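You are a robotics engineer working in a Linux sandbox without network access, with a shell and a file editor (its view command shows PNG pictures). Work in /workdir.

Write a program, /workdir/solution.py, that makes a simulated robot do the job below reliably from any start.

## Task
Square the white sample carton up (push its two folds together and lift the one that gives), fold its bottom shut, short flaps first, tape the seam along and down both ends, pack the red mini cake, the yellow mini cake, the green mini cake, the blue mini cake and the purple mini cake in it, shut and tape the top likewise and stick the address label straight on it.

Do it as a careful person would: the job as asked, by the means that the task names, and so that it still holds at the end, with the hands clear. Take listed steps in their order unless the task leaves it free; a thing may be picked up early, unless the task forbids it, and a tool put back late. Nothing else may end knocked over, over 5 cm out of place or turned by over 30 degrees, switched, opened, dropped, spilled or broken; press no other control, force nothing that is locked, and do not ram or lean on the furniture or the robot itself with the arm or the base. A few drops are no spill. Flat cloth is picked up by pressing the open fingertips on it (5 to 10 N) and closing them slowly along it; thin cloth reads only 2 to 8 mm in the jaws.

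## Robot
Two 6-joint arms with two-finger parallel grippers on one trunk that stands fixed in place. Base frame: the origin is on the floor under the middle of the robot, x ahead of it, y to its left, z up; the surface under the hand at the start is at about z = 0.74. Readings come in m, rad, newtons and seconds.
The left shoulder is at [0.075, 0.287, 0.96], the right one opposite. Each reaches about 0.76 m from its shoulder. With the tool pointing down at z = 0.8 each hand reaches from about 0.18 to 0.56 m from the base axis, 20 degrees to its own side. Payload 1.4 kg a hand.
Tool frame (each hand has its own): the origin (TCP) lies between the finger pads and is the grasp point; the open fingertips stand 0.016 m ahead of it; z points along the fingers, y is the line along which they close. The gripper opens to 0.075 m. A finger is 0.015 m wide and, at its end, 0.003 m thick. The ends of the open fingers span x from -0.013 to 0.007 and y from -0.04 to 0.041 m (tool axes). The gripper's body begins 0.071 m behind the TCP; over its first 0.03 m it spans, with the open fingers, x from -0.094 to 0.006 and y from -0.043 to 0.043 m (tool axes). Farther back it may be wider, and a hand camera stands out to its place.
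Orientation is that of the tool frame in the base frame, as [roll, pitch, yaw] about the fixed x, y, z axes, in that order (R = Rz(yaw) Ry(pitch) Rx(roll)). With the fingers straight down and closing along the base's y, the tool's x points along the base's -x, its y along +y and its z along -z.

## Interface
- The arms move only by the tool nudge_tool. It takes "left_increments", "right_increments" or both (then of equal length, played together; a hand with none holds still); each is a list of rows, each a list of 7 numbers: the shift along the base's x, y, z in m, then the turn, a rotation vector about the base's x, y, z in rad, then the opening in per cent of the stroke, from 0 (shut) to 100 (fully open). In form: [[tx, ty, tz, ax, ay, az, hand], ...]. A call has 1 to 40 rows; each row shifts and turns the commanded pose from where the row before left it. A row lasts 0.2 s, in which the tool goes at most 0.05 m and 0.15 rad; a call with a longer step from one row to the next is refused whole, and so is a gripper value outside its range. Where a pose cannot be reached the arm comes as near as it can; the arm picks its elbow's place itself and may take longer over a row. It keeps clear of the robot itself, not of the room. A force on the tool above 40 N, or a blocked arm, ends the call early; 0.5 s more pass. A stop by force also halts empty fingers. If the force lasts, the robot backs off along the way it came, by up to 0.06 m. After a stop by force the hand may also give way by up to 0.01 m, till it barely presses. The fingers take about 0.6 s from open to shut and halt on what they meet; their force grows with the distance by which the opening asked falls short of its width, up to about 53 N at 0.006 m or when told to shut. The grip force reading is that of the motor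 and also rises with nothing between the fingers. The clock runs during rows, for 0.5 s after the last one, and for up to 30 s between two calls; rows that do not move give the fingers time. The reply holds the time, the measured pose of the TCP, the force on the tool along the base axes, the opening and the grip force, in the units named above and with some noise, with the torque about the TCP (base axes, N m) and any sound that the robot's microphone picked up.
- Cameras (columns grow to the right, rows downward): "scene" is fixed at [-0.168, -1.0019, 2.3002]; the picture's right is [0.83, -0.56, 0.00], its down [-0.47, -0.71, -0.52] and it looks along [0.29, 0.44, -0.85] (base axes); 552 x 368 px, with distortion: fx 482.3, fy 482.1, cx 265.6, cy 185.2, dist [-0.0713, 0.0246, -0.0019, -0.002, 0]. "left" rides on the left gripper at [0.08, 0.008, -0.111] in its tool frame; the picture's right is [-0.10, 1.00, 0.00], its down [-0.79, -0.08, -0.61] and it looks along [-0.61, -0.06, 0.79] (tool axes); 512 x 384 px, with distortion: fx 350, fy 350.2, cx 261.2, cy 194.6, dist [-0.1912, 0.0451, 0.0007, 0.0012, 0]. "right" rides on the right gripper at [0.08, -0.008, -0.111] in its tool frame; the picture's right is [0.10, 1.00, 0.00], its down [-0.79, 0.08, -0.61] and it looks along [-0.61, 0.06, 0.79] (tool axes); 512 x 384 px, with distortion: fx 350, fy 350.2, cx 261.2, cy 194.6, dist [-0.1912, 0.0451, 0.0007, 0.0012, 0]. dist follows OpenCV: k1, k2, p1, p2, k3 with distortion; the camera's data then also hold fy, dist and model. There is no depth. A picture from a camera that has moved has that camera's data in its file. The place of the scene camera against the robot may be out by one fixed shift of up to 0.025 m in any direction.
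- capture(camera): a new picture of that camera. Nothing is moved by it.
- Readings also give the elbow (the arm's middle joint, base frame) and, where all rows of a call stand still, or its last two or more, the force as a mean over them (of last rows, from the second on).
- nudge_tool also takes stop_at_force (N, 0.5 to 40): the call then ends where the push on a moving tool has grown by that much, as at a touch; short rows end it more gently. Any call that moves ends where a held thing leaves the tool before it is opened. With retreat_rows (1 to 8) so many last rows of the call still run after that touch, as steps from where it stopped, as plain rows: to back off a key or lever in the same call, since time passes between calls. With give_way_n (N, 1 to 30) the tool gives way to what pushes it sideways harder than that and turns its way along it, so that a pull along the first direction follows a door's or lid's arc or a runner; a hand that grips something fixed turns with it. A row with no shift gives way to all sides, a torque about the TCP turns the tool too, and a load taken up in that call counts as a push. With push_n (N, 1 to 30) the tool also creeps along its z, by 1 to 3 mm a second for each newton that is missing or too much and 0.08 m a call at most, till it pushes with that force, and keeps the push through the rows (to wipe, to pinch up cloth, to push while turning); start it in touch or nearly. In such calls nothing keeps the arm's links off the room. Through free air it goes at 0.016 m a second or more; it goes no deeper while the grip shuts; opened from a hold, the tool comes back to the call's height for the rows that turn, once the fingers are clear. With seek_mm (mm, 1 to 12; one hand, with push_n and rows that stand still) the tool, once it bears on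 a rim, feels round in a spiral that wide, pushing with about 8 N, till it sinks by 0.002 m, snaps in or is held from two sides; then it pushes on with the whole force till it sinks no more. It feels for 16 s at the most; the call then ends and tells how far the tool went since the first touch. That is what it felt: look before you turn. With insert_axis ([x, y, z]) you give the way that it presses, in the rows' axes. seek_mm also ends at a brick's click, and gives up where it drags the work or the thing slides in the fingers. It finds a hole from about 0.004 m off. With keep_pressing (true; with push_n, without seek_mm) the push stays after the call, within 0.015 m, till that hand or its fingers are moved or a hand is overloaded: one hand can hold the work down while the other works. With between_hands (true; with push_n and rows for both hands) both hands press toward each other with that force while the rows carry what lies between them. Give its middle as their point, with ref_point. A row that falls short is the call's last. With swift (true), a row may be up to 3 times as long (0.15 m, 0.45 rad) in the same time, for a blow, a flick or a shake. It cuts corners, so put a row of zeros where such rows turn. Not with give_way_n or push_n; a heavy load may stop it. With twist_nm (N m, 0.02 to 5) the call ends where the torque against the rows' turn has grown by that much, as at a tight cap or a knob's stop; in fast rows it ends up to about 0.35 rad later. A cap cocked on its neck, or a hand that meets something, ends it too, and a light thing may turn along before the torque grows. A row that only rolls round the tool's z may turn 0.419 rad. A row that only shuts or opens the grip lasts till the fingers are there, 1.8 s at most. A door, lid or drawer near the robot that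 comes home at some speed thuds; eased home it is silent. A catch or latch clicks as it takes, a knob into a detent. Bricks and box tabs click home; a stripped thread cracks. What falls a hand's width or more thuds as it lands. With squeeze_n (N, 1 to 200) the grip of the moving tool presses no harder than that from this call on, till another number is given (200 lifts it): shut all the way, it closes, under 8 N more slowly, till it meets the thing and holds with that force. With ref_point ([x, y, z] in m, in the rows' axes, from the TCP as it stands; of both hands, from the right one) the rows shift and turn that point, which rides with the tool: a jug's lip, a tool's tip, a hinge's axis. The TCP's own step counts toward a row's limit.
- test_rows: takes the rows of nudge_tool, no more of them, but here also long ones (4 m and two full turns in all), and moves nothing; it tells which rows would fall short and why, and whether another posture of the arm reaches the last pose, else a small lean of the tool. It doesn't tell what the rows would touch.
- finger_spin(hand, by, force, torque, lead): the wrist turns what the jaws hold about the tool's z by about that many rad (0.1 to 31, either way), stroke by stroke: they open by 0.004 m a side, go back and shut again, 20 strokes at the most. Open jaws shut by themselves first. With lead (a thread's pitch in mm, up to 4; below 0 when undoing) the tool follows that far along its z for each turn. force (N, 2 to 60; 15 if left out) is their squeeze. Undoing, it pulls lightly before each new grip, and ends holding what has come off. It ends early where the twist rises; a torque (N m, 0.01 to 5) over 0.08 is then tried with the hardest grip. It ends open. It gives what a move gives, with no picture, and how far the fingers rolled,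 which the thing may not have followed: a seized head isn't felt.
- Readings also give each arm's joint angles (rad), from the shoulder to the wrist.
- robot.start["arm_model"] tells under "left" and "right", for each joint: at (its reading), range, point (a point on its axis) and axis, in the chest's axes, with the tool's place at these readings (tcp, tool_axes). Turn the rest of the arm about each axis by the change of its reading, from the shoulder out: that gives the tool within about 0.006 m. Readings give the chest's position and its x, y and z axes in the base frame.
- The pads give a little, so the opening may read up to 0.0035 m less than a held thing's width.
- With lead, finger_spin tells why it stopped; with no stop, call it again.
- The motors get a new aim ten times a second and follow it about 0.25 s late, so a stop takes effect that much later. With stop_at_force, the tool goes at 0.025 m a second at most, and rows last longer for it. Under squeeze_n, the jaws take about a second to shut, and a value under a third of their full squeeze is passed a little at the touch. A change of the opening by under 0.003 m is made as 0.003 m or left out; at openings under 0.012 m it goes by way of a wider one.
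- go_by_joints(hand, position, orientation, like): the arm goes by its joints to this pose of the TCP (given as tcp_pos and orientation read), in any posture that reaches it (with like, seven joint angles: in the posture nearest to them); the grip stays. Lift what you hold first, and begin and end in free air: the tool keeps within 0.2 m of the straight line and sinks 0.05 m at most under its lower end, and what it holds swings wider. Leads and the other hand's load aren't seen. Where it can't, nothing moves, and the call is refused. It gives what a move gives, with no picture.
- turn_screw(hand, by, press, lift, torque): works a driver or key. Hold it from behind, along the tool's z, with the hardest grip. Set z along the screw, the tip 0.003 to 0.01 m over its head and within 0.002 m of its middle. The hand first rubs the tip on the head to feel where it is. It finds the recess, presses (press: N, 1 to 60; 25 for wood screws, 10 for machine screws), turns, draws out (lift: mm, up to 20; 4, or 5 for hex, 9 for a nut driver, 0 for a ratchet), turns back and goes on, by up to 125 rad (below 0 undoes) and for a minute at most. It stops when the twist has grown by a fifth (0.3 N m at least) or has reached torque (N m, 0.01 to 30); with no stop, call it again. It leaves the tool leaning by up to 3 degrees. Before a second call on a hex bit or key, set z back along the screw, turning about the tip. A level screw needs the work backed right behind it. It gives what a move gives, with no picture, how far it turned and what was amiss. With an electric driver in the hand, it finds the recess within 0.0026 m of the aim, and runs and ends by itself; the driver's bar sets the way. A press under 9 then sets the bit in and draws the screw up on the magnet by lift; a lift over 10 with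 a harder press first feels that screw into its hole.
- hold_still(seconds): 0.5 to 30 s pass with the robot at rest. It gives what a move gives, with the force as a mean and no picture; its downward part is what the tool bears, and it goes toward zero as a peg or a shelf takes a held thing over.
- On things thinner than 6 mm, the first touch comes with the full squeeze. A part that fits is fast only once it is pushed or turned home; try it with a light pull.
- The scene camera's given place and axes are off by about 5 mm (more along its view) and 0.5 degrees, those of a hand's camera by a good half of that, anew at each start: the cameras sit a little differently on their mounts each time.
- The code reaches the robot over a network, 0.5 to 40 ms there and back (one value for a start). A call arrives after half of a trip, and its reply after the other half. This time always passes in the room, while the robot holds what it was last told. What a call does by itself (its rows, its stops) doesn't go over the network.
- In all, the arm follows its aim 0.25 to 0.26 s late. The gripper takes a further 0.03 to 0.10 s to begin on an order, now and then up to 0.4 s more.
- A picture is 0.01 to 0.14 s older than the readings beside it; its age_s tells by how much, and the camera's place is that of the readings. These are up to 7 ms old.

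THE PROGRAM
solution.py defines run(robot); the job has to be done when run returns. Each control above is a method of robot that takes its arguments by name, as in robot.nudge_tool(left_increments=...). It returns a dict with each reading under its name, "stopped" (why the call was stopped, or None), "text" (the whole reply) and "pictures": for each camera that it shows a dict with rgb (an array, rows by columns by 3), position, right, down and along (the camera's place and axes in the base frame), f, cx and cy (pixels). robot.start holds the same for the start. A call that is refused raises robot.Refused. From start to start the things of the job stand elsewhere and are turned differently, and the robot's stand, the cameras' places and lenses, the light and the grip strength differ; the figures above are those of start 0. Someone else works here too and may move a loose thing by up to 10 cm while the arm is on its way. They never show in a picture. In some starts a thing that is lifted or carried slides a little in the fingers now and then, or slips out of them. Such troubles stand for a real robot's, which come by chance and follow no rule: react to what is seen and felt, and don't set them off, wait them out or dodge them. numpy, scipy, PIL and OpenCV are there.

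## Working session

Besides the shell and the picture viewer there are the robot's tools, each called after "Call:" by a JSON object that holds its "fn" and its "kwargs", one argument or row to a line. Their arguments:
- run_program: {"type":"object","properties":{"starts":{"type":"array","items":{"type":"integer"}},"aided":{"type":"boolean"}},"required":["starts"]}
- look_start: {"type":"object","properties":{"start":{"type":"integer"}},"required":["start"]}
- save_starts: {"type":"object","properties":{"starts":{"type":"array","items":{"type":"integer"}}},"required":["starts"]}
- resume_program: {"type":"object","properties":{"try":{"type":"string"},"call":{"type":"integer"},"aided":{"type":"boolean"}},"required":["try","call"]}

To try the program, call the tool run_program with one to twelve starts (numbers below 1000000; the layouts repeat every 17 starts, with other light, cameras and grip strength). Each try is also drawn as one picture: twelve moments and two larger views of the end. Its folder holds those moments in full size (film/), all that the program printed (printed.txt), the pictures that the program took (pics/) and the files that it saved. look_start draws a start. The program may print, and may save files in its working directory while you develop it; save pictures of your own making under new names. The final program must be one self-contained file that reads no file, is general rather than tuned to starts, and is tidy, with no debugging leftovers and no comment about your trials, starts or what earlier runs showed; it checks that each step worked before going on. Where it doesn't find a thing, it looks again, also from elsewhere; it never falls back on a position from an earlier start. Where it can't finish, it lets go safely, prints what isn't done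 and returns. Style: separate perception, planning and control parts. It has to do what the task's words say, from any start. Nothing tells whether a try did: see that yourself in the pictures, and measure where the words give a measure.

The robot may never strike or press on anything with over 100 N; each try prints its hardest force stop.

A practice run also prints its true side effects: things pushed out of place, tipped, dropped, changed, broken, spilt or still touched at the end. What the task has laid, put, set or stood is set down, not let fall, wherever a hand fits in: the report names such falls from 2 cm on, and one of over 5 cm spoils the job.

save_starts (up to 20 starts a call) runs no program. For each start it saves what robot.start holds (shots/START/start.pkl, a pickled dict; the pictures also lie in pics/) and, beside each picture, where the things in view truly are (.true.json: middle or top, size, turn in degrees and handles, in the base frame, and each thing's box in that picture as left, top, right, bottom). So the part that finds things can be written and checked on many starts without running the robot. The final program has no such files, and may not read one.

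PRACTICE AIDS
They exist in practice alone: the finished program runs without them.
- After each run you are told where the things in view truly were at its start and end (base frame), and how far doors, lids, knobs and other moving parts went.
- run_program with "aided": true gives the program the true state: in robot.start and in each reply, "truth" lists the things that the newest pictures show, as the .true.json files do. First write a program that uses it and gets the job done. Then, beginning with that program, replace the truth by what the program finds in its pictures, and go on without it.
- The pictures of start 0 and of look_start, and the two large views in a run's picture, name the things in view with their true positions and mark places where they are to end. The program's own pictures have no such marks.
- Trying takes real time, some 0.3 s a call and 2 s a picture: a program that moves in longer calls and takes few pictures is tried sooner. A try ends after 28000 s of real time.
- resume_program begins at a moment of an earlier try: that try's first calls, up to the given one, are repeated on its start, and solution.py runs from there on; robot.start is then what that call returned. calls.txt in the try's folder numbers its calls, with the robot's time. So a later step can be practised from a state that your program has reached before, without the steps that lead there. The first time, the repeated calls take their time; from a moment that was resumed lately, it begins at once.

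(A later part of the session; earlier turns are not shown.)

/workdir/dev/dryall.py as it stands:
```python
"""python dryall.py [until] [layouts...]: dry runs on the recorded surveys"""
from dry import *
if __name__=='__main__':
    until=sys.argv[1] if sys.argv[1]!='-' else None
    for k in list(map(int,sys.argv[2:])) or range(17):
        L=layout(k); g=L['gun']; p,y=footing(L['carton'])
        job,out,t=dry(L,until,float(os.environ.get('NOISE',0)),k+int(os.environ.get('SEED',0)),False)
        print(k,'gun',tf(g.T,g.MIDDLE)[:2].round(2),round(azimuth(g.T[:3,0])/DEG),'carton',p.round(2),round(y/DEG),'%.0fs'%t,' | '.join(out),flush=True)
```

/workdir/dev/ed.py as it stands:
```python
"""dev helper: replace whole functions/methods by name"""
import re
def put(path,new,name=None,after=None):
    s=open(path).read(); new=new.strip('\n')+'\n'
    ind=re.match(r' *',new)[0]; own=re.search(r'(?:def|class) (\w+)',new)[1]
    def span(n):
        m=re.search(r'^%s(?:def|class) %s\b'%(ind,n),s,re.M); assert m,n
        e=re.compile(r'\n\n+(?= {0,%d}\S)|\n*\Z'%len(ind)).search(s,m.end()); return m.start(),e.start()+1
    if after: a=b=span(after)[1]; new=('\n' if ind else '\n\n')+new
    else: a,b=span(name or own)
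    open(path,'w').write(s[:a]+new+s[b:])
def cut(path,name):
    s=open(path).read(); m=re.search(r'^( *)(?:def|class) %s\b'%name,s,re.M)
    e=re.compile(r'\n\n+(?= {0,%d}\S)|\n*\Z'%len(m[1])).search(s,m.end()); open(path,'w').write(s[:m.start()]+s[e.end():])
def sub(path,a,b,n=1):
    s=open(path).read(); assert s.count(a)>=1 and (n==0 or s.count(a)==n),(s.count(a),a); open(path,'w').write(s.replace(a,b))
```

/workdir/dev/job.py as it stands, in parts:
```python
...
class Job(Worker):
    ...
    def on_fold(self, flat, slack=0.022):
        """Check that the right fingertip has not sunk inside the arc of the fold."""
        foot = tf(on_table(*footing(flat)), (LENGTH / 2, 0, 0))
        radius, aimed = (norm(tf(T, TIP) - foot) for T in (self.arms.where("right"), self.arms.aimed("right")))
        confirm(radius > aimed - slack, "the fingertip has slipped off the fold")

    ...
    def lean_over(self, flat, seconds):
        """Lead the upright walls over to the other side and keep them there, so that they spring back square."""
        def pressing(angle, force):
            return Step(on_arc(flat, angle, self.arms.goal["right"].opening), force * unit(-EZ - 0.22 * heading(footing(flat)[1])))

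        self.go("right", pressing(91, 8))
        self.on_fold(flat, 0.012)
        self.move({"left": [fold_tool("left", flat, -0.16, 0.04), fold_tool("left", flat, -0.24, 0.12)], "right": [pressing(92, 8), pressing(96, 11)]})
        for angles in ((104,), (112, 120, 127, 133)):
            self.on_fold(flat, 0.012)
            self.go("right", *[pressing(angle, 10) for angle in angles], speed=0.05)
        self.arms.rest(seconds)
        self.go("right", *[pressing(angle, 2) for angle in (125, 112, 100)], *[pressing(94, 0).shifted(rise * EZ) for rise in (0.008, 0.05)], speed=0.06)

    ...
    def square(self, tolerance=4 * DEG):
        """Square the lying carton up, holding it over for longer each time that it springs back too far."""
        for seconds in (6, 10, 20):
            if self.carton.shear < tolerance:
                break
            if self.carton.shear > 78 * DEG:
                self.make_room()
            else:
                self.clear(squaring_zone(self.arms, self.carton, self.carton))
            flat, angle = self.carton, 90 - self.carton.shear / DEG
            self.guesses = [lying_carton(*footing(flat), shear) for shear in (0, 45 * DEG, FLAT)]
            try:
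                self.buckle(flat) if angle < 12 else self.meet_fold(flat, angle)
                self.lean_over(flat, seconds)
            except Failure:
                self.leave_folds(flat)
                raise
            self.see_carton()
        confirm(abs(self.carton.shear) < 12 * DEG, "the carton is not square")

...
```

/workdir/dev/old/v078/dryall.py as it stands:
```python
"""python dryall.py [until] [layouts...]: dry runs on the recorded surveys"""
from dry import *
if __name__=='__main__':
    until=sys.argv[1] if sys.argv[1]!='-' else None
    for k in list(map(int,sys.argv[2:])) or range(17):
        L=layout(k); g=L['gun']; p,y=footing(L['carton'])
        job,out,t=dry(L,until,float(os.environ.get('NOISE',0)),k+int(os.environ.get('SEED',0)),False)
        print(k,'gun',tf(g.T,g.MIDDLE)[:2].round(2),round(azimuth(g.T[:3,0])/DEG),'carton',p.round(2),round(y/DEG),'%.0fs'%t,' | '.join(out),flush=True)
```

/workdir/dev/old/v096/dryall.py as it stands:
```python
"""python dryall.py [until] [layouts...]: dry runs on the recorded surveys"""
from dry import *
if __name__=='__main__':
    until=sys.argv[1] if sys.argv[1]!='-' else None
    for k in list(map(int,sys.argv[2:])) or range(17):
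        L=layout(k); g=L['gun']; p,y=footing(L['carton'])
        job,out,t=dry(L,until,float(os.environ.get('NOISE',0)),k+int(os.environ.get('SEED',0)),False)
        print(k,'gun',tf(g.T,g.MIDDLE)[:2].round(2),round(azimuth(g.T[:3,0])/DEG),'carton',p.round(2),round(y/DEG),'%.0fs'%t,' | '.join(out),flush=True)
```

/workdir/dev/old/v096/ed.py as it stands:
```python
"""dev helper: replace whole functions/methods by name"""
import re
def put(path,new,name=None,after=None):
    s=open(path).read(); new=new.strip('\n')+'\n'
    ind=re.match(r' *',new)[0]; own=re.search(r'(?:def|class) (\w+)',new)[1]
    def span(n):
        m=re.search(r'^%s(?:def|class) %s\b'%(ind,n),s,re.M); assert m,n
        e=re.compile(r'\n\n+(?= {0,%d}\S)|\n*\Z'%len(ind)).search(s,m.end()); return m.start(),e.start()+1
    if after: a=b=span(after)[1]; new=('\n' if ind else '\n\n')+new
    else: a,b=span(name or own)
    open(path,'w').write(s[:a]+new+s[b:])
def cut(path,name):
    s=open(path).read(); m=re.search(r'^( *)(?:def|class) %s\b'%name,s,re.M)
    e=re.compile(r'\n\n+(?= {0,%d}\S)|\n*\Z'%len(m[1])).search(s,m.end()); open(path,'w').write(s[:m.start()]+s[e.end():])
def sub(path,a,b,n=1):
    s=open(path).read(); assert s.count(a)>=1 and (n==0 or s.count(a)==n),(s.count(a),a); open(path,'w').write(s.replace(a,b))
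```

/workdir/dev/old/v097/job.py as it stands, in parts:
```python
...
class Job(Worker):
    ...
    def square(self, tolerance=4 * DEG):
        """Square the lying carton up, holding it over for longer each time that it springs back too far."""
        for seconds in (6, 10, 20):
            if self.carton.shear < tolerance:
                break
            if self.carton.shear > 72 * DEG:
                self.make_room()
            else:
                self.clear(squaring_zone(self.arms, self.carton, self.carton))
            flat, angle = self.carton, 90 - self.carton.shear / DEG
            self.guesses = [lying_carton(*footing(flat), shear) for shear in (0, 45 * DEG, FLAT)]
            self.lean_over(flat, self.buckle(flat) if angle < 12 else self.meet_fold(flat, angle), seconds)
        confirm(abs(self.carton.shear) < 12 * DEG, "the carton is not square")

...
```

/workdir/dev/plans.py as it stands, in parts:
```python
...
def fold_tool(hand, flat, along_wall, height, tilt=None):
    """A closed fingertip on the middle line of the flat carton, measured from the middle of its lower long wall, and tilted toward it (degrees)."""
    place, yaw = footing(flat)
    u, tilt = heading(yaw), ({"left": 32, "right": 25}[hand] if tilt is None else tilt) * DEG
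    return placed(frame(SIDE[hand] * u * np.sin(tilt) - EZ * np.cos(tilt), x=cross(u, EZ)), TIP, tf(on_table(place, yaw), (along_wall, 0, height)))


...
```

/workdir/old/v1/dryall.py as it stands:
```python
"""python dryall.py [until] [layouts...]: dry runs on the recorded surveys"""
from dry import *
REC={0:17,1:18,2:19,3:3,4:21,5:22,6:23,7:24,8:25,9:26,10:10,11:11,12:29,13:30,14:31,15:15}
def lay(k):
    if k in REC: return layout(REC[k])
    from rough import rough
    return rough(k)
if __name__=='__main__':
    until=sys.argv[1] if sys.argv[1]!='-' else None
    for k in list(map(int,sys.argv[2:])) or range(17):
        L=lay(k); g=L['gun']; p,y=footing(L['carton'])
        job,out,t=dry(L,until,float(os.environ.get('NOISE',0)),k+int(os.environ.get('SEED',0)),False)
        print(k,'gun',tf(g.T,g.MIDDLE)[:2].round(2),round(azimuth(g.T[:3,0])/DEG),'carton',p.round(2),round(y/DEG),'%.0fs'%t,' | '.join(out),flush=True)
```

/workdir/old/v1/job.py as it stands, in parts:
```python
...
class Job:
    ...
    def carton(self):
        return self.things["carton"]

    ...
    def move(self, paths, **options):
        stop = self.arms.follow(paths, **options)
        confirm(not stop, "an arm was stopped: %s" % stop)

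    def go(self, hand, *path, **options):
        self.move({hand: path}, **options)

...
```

```bash
cd /workdir/dev; cat > /tmp/e5.py <<'E'
from ed import *
sub('job.py','''        self.move({"left": [fold_tool("left", flat, -0.16, 0.04), fold_tool("left", flat, -0.24, 0.12)], "right": [pressing(92, 8), pressing(96, 11)]})
''','''        self.go("right", pressing(91, 8))
        self.on_fold(flat, 0.012)
        self.move({"left": [fold_tool("left", flat, -0.16, 0.04), fold_tool("left", flat, -0.24, 0.12)], "right": [pressing(92, 8), pressing(96, 11)]})
''')
sub('job.py','''            if self.carton.shear > 72 * DEG:
''','''            if self.carton.shear > 78 * DEG:
''')
E
./py /tmp/e5.py; sed -n '/    def buckle/,/    def stand_up/p' job.py; cat ../solution.py
```

```text
    def buckle(self, flat):
        """Push the flat carton's folds together and lift the right one; they come nearer as it opens. Lead the walls upright."""
        def span():
            return norm(tf(arms.where("right"), TIP) - tf(arms.where("left"), TIP))

        arms, u = self.arms, heading(footing(flat)[1])
        self.meet_groove(flat, (0.0087, 0.0078, 0.0096)[0 if self.creased else self.retry % 3])
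        right, stages = arms.aimed("right"), [(angle, max(5, 0.5 * force) if self.creased else force) for angle, force in OPENING]
        for force, lift in ((12, 0), (25, 0), (25, 0.007), (20 if self.creased else 25, 0.02)):
            self.move({"left": [Step(fold_stop(flat), force * u - STOP_FORCE * EZ)], "right": [Step(raised(right, lift), -force * u)]}, speed=0.03)
            self.on_fold(flat)
        flat_span, self.creased = span(), True
        self.lead_fold(flat, *stages[:3])
        self.creased = span() < flat_span - 0.003
        if not self.creased:
            self.lead_fold(flat, (15, 17), (2, 12))
        confirm(self.creased, "the carton has not opened")
        self.lead_fold(flat, *stages[3:])

    def meet_fold(self, flat, angle, opening=0.032):
        """Set the left fingertip as a stop for a carton that stands partly open, and the open right hand astride its other fold.
        Lead the walls upright."""
        arms, u = self.arms, heading(footing(flat)[1])
        left, right = shifted(fold_stop(flat), -0.018 * u), shifted(on_arc(flat, angle, opening), 0.014 * u)
        arms.travel({"left": raised(left, 0.04), "right": raised(right, 0.04)}, {"left": 0, "right": opening})
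        self.arrive("right", raised(right, 0.025), speed=0.06)
        self.go("left", raised(left, 0.002), raised(fold_stop(flat), 0.002), Step(fold_stop(flat), -STOP_FORCE * EZ), speed=0.06)
        self.go("right", Step(raised(arms.aimed("right"), -0.025), -EZ), speed=0.04)
        self.lead_fold(flat, (angle, 4), (angle, np.interp(angle, (20, 60, 90), (20, 9, 6))))
        self.lead_fold(flat, *[stage for stage in OPENING if stage[0] > angle])

    def lean_over(self, flat, seconds):
        """Lead the upright walls over to the other side and keep them there, so that they spring back square."""
        def pressing(angle, force):
            return Step(on_arc(flat, angle, self.arms.goal["right"].opening), force * unit(-EZ - 0.22 * heading(footing(flat)[1])))

        self.go("right", pressing(91, 8))
        self.on_fold(flat, 0.012)
        self.move({"left": [fold_tool("left", flat, -0.16, 0.04), fold_tool("left", flat, -0.24, 0.12)], "right": [pressing(92, 8), pressing(96, 11)]})
        for angles in ((104,), (112, 120, 127, 133)):
            self.on_fold(flat, 0.012)
            self.go("right", *[pressing(angle, 10) for angle in angles], speed=0.05)
        self.arms.rest(seconds)
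        self.go("right", *[pressing(angle, 2) for angle in (125, 112, 100)], *[pressing(94, 0).shifted(rise * EZ) for rise in (0.008, 0.05)], speed=0.06)

    def leave_folds(self, flat):
        """Part the hands beyond the carton's flat length, so that it springs back on the table and is not lifted between them."""
        u, here = heading(footing(flat)[1]), {hand: self.arms.where(hand) for hand in SIDE}
        beyond = (tf(fold_tool("right", flat, 0.32, 0), TIP) - tf(here["right"], TIP)) @ u
        self.arms.follow({hand: [here[hand], shifted(here[hand], shift * u + 0.01 * EZ)] for hand, shift in zip(SIDE, (-0.025, beyond))}, speed=0.05)

    def square(self, tolerance=4 * DEG):
        """Square the lying carton up, holding it over for longer each time that it springs back too far."""
        for seconds in (6, 10, 20):
            if self.carton.shear < tolerance:
                break
            if self.carton.shear > 78 * DEG:
                self.make_room()
            else:
                self.clear(squaring_zone(self.arms, self.carton, self.carton))
            flat, angle = self.carton, 90 - self.carton.shear / DEG
            self.guesses = [lying_carton(*footing(flat), shear) for shear in (0, 45 * DEG, FLAT)]
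            try:
                self.buckle(flat) if angle < 12 else self.meet_fold(flat, angle)
                self.lean_over(flat, seconds)
            except Failure:
                self.leave_folds(flat)
                raise
            self.see_carton()
        confirm(abs(self.carton.shear) < 12 * DEG, "the carton is not square")

    def stand_up(self, foot):
import sys
sys.path.insert(0,'/workdir/dev')
import peek2
def run(robot): peek2.run(robot)
```

Call:
{"fn": "resume_program", "kwargs": {
  "try": "098_start391",
  "call": 140,
  "aided": true
}}

```text
start 391: the program ran to its end; ended at 320 s after 45 calls; force stops 0; side effects: none; picture: runs/105_start391/film.png
truly, at the start (base frame, m): white sample carton middle [0.352, -0.234, 0.742], turned -110.0 degrees; mini cake middle [0.302, 0.277, 0.76], turned -38.0 degrees; white sample carton inside top [0.311, -0.218, 0.828], turned -110.0 degrees; mini cake middle [0.262, 0.041, 0.76], turned -45.0 degrees; mini cake middle [0.376, -0.052, 0.76], turned 84.0 degrees; mini cake middle [0.437, 0.163, 0.76], turned -39.0 degrees; mini cake middle [0.333, 0.132, 0.76], turned -127.0 degrees; address label middle [0.555, -0.042, 0.815], turned -113.0 degrees; white sample carton left wall middle [0.365, -0.201, 0.749], turned to 2.0 degrees (shut 90.0, open 0.0); white sample carton left bottom flap middle [0.28, -0.17, 0.749], turned to 0.0 degrees (shut 90.0, open 0.0); white sample carton front bottom flap middle [0.264, -0.201, 0.742], turned to 0.0 degrees (shut 90.0, open 0.0); white sample carton left top flap middle [0.449, -0.232, 0.749], turned to 0.0 degrees (shut 90.0, open 0.0); white sample carton front top flap middle [0.44, -0.267, 0.742], turned to 0.0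 degrees (shut 90.0, open 0.0); white sample carton back wall middle [0.293, -0.393, 0.752], turned to 178.0 degrees (shut 90.0, open 0.0); white sample carton back bottom flap middle [0.205, -0.36, 0.752], turned to 0.0 degrees (shut 90.0, open 0.0); label feeder middle [0.579, -0.052, 0.777], turned -113.0 degrees
truly, at the end (base frame, m): white sample carton middle [0.311, -0.226, 0.876], turned -70.0 degrees; mini cake middle [0.302, 0.277, 0.76], turned -38.0 degrees; white sample carton inside top [0.393, -0.197, 0.921], turned -70.0 degrees; mini cake middle [0.262, 0.041, 0.76], turned -45.0 degrees; mini cake middle [0.245, 0.123, 0.76], turned 114.0 degrees; address label middle [0.555, -0.042, 0.815], turned -113.0 degrees; white sample carton left bottom flap middle [0.356, -0.098, 0.966], turned to 0.1 degrees (shut 90.0, open 0.0); white sample carton front bottom flap middle [0.311, -0.226, 0.97], turned to 0.3 degrees (shut 90.0, open 0.0); white sample carton left wall middle [0.356, -0.098, 0.876], turned to 78.7 degrees (shut 90.0, open 0.0); white sample carton right bottom flap middle [0.438, -0.328, 0.966], turned to -1.5 degrees (shut 90.0, open 0.0); white sample carton back bottom flap middle [0.479, -0.201, 0.97], turned to 5.6 degrees (shut 90.0, open 0.0); white sample carton right wall middle [0.438, -0.327, 0.876], turned to 78.7 degrees (shut 90.0, open 0.0); white sample carton left top flap middle [0.356, -0.098, 0.787], turned to 0.1 degrees (shut 90.0, open 0.0); white sample carton back wall middle [0.483, -0.199, 0.876], turned to 101.3 degrees (shut 90.0, open 0.0); white sample carton front top flap middle [0.312, -0.226, 0.783], turned to 1.5 degrees (shut 90.0, open 0.0); label feeder middle [0.579, -0.052, 0.777], turned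 -113.0 degrees
truly, parts that move: white sample carton left wall turns from 90 (shut) to 0 (open) degrees: 2 at the start, 2 to 135 on the way, 78.7 at the end; white sample carton left bottom flap turns from 90 (shut) to 0 (open) degrees: 0 at the start, 0 to 0.1 on the way, 0.1 at the end; white sample carton front bottom flap turns from 90 (shut) to 0 (open) degrees: 0 at the start, 0 to 0.5 on the way, 0.3 at the end; white sample carton left top flap turns from 90 (shut) to 0 (open) degrees: 0 at the start, 0 to 0.1 on the way, 0.1 at the end; white sample carton front top flap turns from 90 (shut) to 0 (open) degrees: 0 at the start, 0 to 1.5 on the way, 1.5 at the end; white sample carton back wall turns from 90 (shut) to 0 (open) degrees: 178 at the start, 45 to 178 on the way, 101.3 at the end; white sample carton back bottom flap turns from 90 (shut) to 0 (open) degrees: 0 at the start, -17.8 to 20.3 on the way, 5.6 at the end; white sample carton right wall turns from 90 (shut) to 0 (open) degrees: 52 at the start, 15.1 to 90.7 on the way, 78.7 at the end
True
```

```bash
cd /workdir/dev; ls; cat go.sh; cat da.sh; ./py build.py /workdir/solution.py; wc /workdir/solution.py
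```

```text
__pycache__
brace.py
btab.py
btrace.py
build.py
cast.py
cmds.py
control.py
crop.py
da.sh
dbg.py
drive.py
dry.py
dryall.py
ed.py
finders.py
gang.py
gedge.py
geometry.py
glean.py
go.sh
gtrace.py
gtrue.py
head.txt
job.py
jumps.py
lab.py
lab2.py
layouts.py
ldet.py
lend.py
lg.sh
lg2.sh
lgrip.py
ltab.py
ltrace.py
mont.py
mover.py
mtr.py
old
ov.py
peek.py
peek2.py
planning.py
plans.py
proof.py
ptrace.py
pv.py
py
rec.py
rough.py
rp.py
search.py
sheet.py
sl.sh
slip.py
stub.py
survey.py
sv.py
synth.py
things.py
tr.sh
trace.py
views.py
worker.py
x1.py
x10.py
x11.py
x2.py
x3.py
x4.py
x5.py
x6.py
x7.py
x8.py
x9.py
xl.py
xp.py
xr.py
#!/bin/bash
# go.sh [checkpoint-glob] [until]: write the dev stub
ck=None; [ -n "$1" ] && [ "$1" != - ] && ck="'$(ls /workdir/runs/$1 | tail -1)'"
un=None; [ -n "$2" ] && un="'$2'"
printf "import sys\nsys.path.insert(0,'/workdir/dev')\nimport drive\ndef run(robot): drive.run(robot,$ck,$un,${3:-5})\n" > /workdir/solution.py; tail -1 /workdir/solution.py
#!/bin/bash
# da.sh until layouts...: dry runs, two at a time
export OMP_NUM_THREADS=1 OPENBLAS_NUM_THREADS=1; u=$1; shift
echo "$@" | tr ' ' '\n' | xargs -P2 -I{} /workdir/dev/py dryall.py $u {} | sort -n
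unused: []
twice: set() lines 3012 longest 161
  3012  19510 159218 /workdir/solution.py
```

```bash
cd /workdir/dev; diff old/v097/job.py job.py; diff old/v097/plans.py plans.py; diff old/v097/worker.py worker.py; diff old/v097/finders.py finders.py; diff old/v097/mover.py mover.py
```

```text
9a10
> OPENING = ((15, 25), (25, 22), (35, 17), (45, 13), (55, 10), (65, 8), (78, 6), (88, 6))  # the walls' angle (degrees) and the push on the folds
17a19
>         self.creased = False  # whether the walls' folds have been bent, after which they give more easily
104c106,109
<         """Push the flat carton's folds together and lift the right one. Returns the walls' angle."""
---
>         """Push the flat carton's folds together and lift the right one; they come nearer as it opens. Lead the walls upright."""
>         def span():
>             return norm(tf(arms.where("right"), TIP) - tf(arms.where("left"), TIP))
> 
106,108c111,113
<         self.meet_groove(flat, (0.0087, 0.0078, 0.0096)[self.retry % 3])
<         right = arms.aimed("right")
<         for force, lift in ((12, 0), (25, 0), (25, 0.007), (25, 0.02)):
---
>         self.meet_groove(flat, (0.0087, 0.0078, 0.0096)[0 if self.creased else self.retry % 3])
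>         right, stages = arms.aimed("right"), [(angle, max(5, 0.5 * force) if self.creased else force) for angle, force in OPENING]
>         for force, lift in ((12, 0), (25, 0), (25, 0.007), (20 if self.creased else 25, 0.02)):
111,113c116,119
<         self.lead_fold(flat, (15, 25), (25, 22), (35, 17))
<         opened = norm(tf(arms.where("right"), TIP) - tf(arms.where("left"), TIP)) < 0.389
<         if not opened:
---
>         flat_span, self.creased = span(), True
>         self.lead_fold(flat, *stages[:3])
>         self.creased = span() < flat_span - 0.003
>         if not self.creased:
115,116c121,122
<         confirm(opened, "the carton has not opened")
<         return 35
---
>         confirm(self.creased, "the carton has not opened")
>         self.lead_fold(flat, *stages[3:])
120c126
<         Returns the walls' angle."""
---
>         Lead the walls upright."""
128c134
<         return angle
---
>         self.lead_fold(flat, *[stage for stage in OPENING if stage[0] > angle])
130,131c136,137
<     def lean_over(self, flat, angle, seconds):
<         """Lead the walls from their angle over to the other side and keep them there, so that they spring back square."""
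---
>     def lean_over(self, flat, seconds):
>         """Lead the upright walls over to the other side and keep them there, so that they spring back square."""
135c141,142
<         self.lead_fold(flat, *[stage for stage in ((35, 17), (45, 13), (55, 10), (65, 8), (78, 6)) if stage[0] > angle], (max(angle, 88), 6))
---
>         self.go("right", pressing(91, 8))
>         self.on_fold(flat, 0.012)
142c149,154
<         self.see_carton()
---
> 
>     def leave_folds(self, flat):
>         """Part the hands beyond the carton's flat length, so that it springs back on the table and is not lifted between them."""
>         u, here = heading(footing(flat)[1]), {hand: self.arms.where(hand) for hand in SIDE}
>         beyond = (tf(fold_tool("right", flat, 0.32, 0), TIP) - tf(here["right"], TIP)) @ u
>         self.arms.follow({hand: [here[hand], shifted(here[hand], shift * u + 0.01 * EZ)] for hand, shift in zip(SIDE, (-0.025, beyond))}, speed=0.05)
149c161
<             if self.carton.shear > 72 * DEG:
---
>             if self.carton.shear > 78 * DEG:
155c167,173
<             self.lean_over(flat, self.buckle(flat) if angle < 12 else self.meet_fold(flat, angle), seconds)
---
>             try:
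>                 self.buckle(flat) if angle < 12 else self.meet_fold(flat, angle)
>                 self.lean_over(flat, seconds)
>             except Failure:
>                 self.leave_folds(flat)
>                 raise
>             self.see_carton()
497,498c515,516
<         """Take a step, again after each trouble, and with smaller margins where there is no room. Returns whether it worked."""
<         troubles = Failure, self.arms.robot.Refused, ValueError  # the last: a search with nothing to choose from
---
>         """Take a step, again after each trouble, and with smaller margins where there is no room. Returns whether it worked.
>         Whatever the trouble is, the hands let go and draw back."""
504c522
<             except troubles as trouble:
---
>             except Exception as trouble:
507c525
<             with contextlib.suppress(*troubles):
---
>             try:
508a527,528
>             except Exception as trouble:
>                 print("Trouble in drawing back: %s." % trouble)
161c161,162
<     return meets[k, chosen[0]], [c.flap(FAR_FLAP, tip - slopes[j]) @ grips[k] for c, tip, j in zip(cartons, tips, chosen)], merit, cartons[-1]
---
>     path = [c.flap(FAR_FLAP, tip - slopes[j]) @ grips[k] for c, tip, j in zip(cartons, tips, chosen)]
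>     return meets[k, min(chosen[0], 6)], path, merit, cartons[-1]
165c166
<     """The lying carton at the nearest place where it can be stood up."""
---
>     """The lying carton at the nearest place where it can be stood up. While both its ends are open, a drag to the side would shear it."""
167,168c168,172
<     sites = [carton.moved_to(pose((x, y, carton.T[2, 3]), lying(yaw * DEG)))
<              for x in np.arange(0.36, 0.53, 0.02) for y in np.arange(-0.29, -0.14, 0.02) for yaw in (-100, -90, -80)]
---
>     if carton.other_end().shut:
>         sites = [pose((x, y, carton.T[2, 3]), lying(yaw * DEG))
>                  for x in np.arange(0.36, 0.53, 0.02) for y in np.arange(-0.29, -0.14, 0.02) for yaw in (-100, -90, -80)]
>     else:
>         sites = [carton.T @ pose(shift * EZ, ry(turn)) for shift in around(0.08, 0.008) for turn in around(21 * DEG, 7 * DEG)]
170c174
<     return first_fit(carton, sites, tests, "stand the carton up", -0.01, 0.1)
---
>     return first_fit(carton, [carton.moved_to(site) for site in sites], tests, "stand the carton up", -0.01, 0.1)
217c217,220
<     carton = max((nudged(carton.sheared(shear), evidences, step, blur) for shear in shears), key=worth)
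---
>     variants = [carton.sheared(shear) for shear in shears]
>     if carton.lies and abs(carton.shear) < 60 * DEG:  # its upper wall shows best, and stands as high for a lean to either side
>         variants += [carton.sheared(shear, from_above=True) for shear in (*shears, -carton.shear)]
>     carton = max((nudged(variant, evidences, step, blur) for variant in variants), key=worth)
```

```bash
cd /workdir/dev; time ./da.sh - 3 0 2>&1 | tail -20
```

```text
0 gun [ 0.4  -0.65] 4 carton [ 0.36 -0.23] -110 984s upend: square the carton 0.04; square the carton 0.04; stand the carton up 0.04; stand the carton up 0.04; stand the carton up -0.04 | bottom: slide the carton 0.08 | yellow: pack the yellow cake 0.09 | blue: take the blue cake 0.10 | top: tape the seam 0.09
3 gun [ 0.46 -0.62] 13 carton [ 0.37 -0.21] -87 983s bottom: slide the carton 0.08; take the tape gun 0.04 | yellow: pack the yellow cake 0.09 | top: take the tape gun 0.04
real	0m46.122s
user	1m19.106s
sys	0m0.568s
```

```bash
cd /workdir/dev; ./py build.py /workdir/solution.py; cp /workdir/solution.py /workdir/tmp/final_106.py; mkdir -p old/v106; cp geometry.py things.py views.py finders.py planning.py search.py plans.py control.py mover.py worker.py job.py old/v106/; head -30 /workdir/solution.py
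```

```text
unused: []
twice: set() lines 3012 longest 161
"""Square a flat carton up, tape its bottom, pack five mini cakes in it, tape its top and stick the address label on it.

The hands' cameras first look over the table. These views calibrate the arms and show where the things lie. From then on every
step is planned for the state that was last seen, carried out, and checked by a new look; after a trouble it is taken up again.
"""
import contextlib
import copy
import functools
import itertools
import re

import cv2
import numpy as np
from scipy.sparse import coo_matrix
from scipy.sparse.csgraph import connected_components
from scipy.spatial.transform import Rotation

# =====================================================================================
# Geometry and arm kinematics
# =====================================================================================
PI = np.pi
DEG = PI / 180
EX, EY, EZ = np.eye(3)
TABLE_Z = 0.74
STROKE, TIP = 0.075, 0.016 * EZ
SIDE = {"left": 1, "right": -1}
OTHER = {"left": "right", "right": "left"}


class Failure(Exception):
```

Call:
{"fn": "run_program", "kwargs": {
  "starts": [395,396,397,398,399,400,401,405,406,407,408,409]
}}

```text
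start 395: the program ran to its end; ended at 1395 s after 778 calls; force stops 0; side effects: none; picture: runs/106_start395/film.png
truly, at the start (base frame, m): white sample carton middle [0.49, -0.233, 0.742], turned -90.0 degrees; mini cake middle [0.442, 0.24, 0.76], turned 81.0 degrees; white sample carton inside top [0.446, -0.233, 0.828], turned -90.0 degrees; mini cake middle [0.579, 0.186, 0.76], turned -65.0 degrees; mini cake middle [0.355, -0.013, 0.76], turned 168.0 degrees; mini cake middle [0.531, -0.04, 0.76], turned 149.0 degrees; mini cake middle [0.351, 0.261, 0.76], turned -73.0 degrees; address label middle [0.611, 0.071, 0.815], turned -92.0 degrees; white sample carton left bottom flap middle [0.4, -0.198, 0.749], turned to 0.0 degrees (shut 90.0, open 0.0); white sample carton front bottom flap middle [0.396, -0.233, 0.742], turned to 0.0 degrees (shut 90.0, open 0.0); white sample carton left wall middle [0.49, -0.198, 0.749], turned to 2.0 degrees (shut 90.0, open 0.0); white sample carton left top flap middle [0.58, -0.197, 0.749], turned to 0.0 degrees (shut 90.0, open 0.0); white sample carton back bottom flap middle [0.396, -0.403, 0.752], turned to 0.0 degrees (shut 90.0, open 0.0); white sample carton front top flap middle [0.584, -0.233, 0.742], turned to 0.0 degrees (shut 90.0, open 0.0); label feeder middle [0.637, 0.07, 0.777], turned -92.0 degrees; white sample carton back wall middle [0.49, -0.403, 0.752], turned to 178.0 degrees (shut 90.0, open 0.0)
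truly, at the end (base frame, m): white sample carton middle [0.529, -0.165, 0.792], turned -53.0 degrees; address label middle [0.449, -0.21, 0.845], turned -142.0 degrees; white sample carton back top flap middle [0.425, -0.244, 0.843], turned to 90.2 degrees (shut 90.0, open 0.0); white sample carton back wall middle [0.39, -0.27, 0.792], turned to 90.0 degrees (shut 90.0, open 0.0); white sample carton right top flap middle [0.507, -0.28, 0.839], turned to 90.0 degrees (shut 90.0, open 0.0); white sample carton left top flap middle [0.412, -0.155, 0.839], turned to 90.0 degrees (shut 90.0, open 0.0); white sample carton right wall middle [0.533, -0.315, 0.792], turned to 90.0 degrees (shut 90.0, open 0.0); white sample carton front top flap middle [0.494, -0.191, 0.843], turned to 90.2 degrees (shut 90.0, open 0.0); red tape gun middle [0.476, -0.617, 0.769], turned 8.0 degrees
truly, parts that move: white sample carton left bottom flap turns from 90 (shut) to 0 (open) degrees: 0 at the start, 0 to 102.1 on the way, 89.7 at the end; white sample carton front bottom flap turns from 90 (shut) to 0 (open) degrees: 0 at the start, -53.9 to 90.3 on the way, 90 at the end; white sample carton left wall turns from 90 (shut) to 0 (open) degrees: 2 at the start, 2 to 135 on the way, 90 at the end; white sample carton left top flap turns from 90 (shut) to 0 (open) degrees: 0 at the start, -1.1 to 103.5 on the way, 90 at the end; white sample carton back bottom flap turns from 90 (shut) to 0 (open) degrees: 0 at the start, -41.8 to 90.3 on the way, 90 at the end; white sample carton front top flap turns from 90 (shut) to 0 (open) degrees: 0 at the start, -51.7 to 90.3 on the way, 90.2 at the end; white sample carton back wall turns from 90 (shut) to 0 (open) degrees: 178 at the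 start, 45 to 178 on the way, 90 at the end; white sample carton right bottom flap turns from 90 (shut) to 0 (open) degrees: -0 at the start, -0 to 149.6 on the way, 89.7 at the end
The carton is packed, taped and labelled.

start 396: the program ran to its end; ended at 1454 s after 824 calls; force stops 0; side effects: none; picture: runs/106_start396/film.png
truly, at the start (base frame, m): white sample carton middle [0.549, -0.247, 0.742], turned -110.0 degrees; mini cake middle [0.39, 0.066, 0.76], turned 1.0 degrees; white sample carton inside top [0.507, -0.232, 0.828], turned -110.0 degrees; mini cake middle [0.657, 0.17, 0.76], turned 126.0 degrees; mini cake middle [0.385, -0.093, 0.76], turned -87.0 degrees; mini cake middle [0.557, 0.041, 0.76], turned -45.0 degrees; mini cake middle [0.519, -0.05, 0.76], turned 107.0 degrees; address label middle [0.673, -0.009, 0.815], turned -82.0 degrees; white sample carton front bottom flap middle [0.46, -0.215, 0.742], turned to 0.0 degrees (shut 90.0, open 0.0); white sample carton back bottom flap middle [0.403, -0.375, 0.752], turned to 0.0 degrees (shut 90.0, open 0.0); white sample carton left bottom flap middle [0.476, -0.183, 0.749], turned to 0.0 degrees (shut 90.0, open 0.0); white sample carton left wall middle [0.561, -0.214, 0.749], turned to 2.0 degrees (shut 90.0, open 0.0); white sample carton back wall middle [0.492, -0.407, 0.752], turned to 178.0 degrees (shut 90.0, open 0.0); white sample carton front top flap middle [0.637, -0.278, 0.742], turned to 0.0 degrees (shut 90.0, open 0.0); white sample carton left top flap middle [0.645, -0.244, 0.749], turned to 0.0 degrees (shut 90.0, open 0.0); white sample carton back top flap middle [0.58, -0.438, 0.752], turned to 0.0 degrees (shut 90.0, open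 0.0)
truly, at the end (base frame, m): white sample carton middle [0.522, -0.17, 0.792], turned -53.0 degrees; address label middle [0.446, -0.207, 0.845], turned -141.0 degrees; white sample carton back top flap middle [0.418, -0.249, 0.843], turned to 90.2 degrees (shut 90.0, open 0.0); white sample carton back wall middle [0.384, -0.275, 0.792], turned to 90.1 degrees (shut 90.0, open 0.0); white sample carton right top flap middle [0.501, -0.286, 0.839], turned to 90.0 degrees (shut 90.0, open 0.0); white sample carton left top flap middle [0.405, -0.16, 0.839], turned to 90.0 degrees (shut 90.0, open 0.0); white sample carton right wall middle [0.527, -0.32, 0.792], turned to 89.9 degrees (shut 90.0, open 0.0); white sample carton front top flap middle [0.488, -0.197, 0.843], turned to 90.2 degrees (shut 90.0, open 0.0)
truly, parts that move: white sample carton front bottom flap turns from 90 (shut) to 0 (open) degrees: 0 at the start, -53.3 to 90.3 on the way, 90 at the end; white sample carton back bottom flap turns from 90 (shut) to 0 (open) degrees: 0 at the start, -52.2 to 90.3 on the way, 90 at the end; white sample carton left bottom flap turns from 90 (shut) to 0 (open) degrees: 0 at the start, 0 to 103.4 on the way, 89.7 at the end; white sample carton left wall turns from 90 (shut) to 0 (open) degrees: 2 at the start, 2 to 135 on the way, 89.9 at the end; white sample carton back wall turns from 90 (shut) to 0 (open) degrees: 178 at the start, 45 to 178 on the way, 90.1 at the end; white sample carton front top flap turns from 90 (shut) to 0 (open) degrees: 0 at the start, -42.6 to 90.3 on the way, 90.2 at the end; white sample carton left top flap turns from 90 (shut) to 0 (open) degrees: 0 at the start, 0 to 102 on the way, 90 at the end; white sample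 carton back top flap turns from 90 (shut) to 0 (open) degrees: 0 at the start, -53.4 to 90.3 on the way, 90.2 at the end
Trouble: there is no room or reach to take the tape gun.
The carton is packed, taped and labelled.

start 397: the program ran to its end; ended at 1318 s after 736 calls; force stops 0; side effects: none; picture: runs/106_start397/film.png
truly, at the start (base frame, m): white sample carton middle [0.376, -0.136, 0.742], turned -96.0 degrees; mini cake middle [0.357, 0.289, 0.76], turned 117.0 degrees; white sample carton inside top [0.332, -0.131, 0.828], turned -96.0 degrees; mini cake middle [0.503, 0.012, 0.76], turned -90.0 degrees; mini cake middle [0.316, 0.186, 0.76], turned 63.0 degrees; mini cake middle [0.276, 0.281, 0.76], turned 81.0 degrees; mini cake middle [0.423, 0.139, 0.76], turned 176.0 degrees; address label middle [0.537, 0.115, 0.815], turned -96.0 degrees; white sample carton left bottom flap middle [0.29, -0.092, 0.749], turned to 0.0 degrees (shut 90.0, open 0.0); white sample carton front bottom flap middle [0.283, -0.126, 0.742], turned to 0.0 degrees (shut 90.0, open 0.0); white sample carton left wall middle [0.38, -0.101, 0.749], turned to 2.0 degrees (shut 90.0, open 0.0); white sample carton back bottom flap middle [0.266, -0.295, 0.752], turned to 0.0 degrees (shut 90.0, open 0.0); white sample carton left top flap middle [0.469, -0.11, 0.749], turned to 0.0 degrees (shut 90.0, open 0.0); white sample carton front top flap middle [0.47, -0.145, 0.742], turned to 0.0 degrees (shut 90.0, open 0.0); white sample carton back wall middle [0.36, -0.305, 0.752], turned to 178.0 degrees (shut 90.0, open 0.0); white sample carton right bottom flap middle [0.267, -0.331, 0.745], turned to -0.0 degrees (shut 90.0, open 0.0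)
truly, at the end (base frame, m): white sample carton middle [0.512, -0.169, 0.792], turned -55.0 degrees; address label middle [0.43, -0.205, 0.845], turned -144.0 degrees; white sample carton back top flap middle [0.406, -0.244, 0.843], turned to 90.2 degrees (shut 90.0, open 0.0); red tape gun middle [0.362, -0.562, 0.769], turned 4.0 degrees; white sample carton back wall middle [0.371, -0.269, 0.792], turned to 90.7 degrees (shut 90.0, open 0.0); white sample carton right top flap middle [0.486, -0.284, 0.839], turned to 90.0 degrees (shut 90.0, open 0.0); white sample carton left top flap middle [0.397, -0.154, 0.839], turned to 90.0 degrees (shut 90.0, open 0.0); white sample carton right wall middle [0.511, -0.319, 0.792], turned to 89.3 degrees (shut 90.0, open 0.0); white sample carton front top flap middle [0.477, -0.193, 0.843], turned to 90.2 degrees (shut 90.0, open 0.0)
truly, parts that move: white sample carton left bottom flap turns from 90 (shut) to 0 (open) degrees: 0 at the start, 0 to 102.2 on the way, 89.7 at the end; white sample carton front bottom flap turns from 90 (shut) to 0 (open) degrees: 0 at the start, -52.6 to 90.3 on the way, 90 at the end; white sample carton left wall turns from 90 (shut) to 0 (open) degrees: 2 at the start, 2 to 135 on the way, 89.3 at the end; white sample carton back bottom flap turns from 90 (shut) to 0 (open) degrees: 0 at the start, -43.1 to 90.3 on the way, 90 at the end; white sample carton left top flap turns from 90 (shut) to 0 (open) degrees: 0 at the start, -0.3 to 101.2 on the way, 90 at the end; white sample carton front top flap turns from 90 (shut) to 0 (open) degrees: 0 at the start, -52.3 to 90.3 on the way, 90.2 at the end; white sample carton back wall turns from 90 (shut) to 0 (open) degrees: 178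 at the start, 45 to 178 on the way, 90.7 at the end; white sample carton right bottom flap turns from 90 (shut) to 0 (open) degrees: -0 at the start, -1.6 to 150.6 on the way, 89.7 at the end
The carton is packed, taped and labelled.

start 398: the program ran to its end; ended at 1380 s after 785 calls; force stops 0; side effects: none; picture: runs/106_start398/film.png
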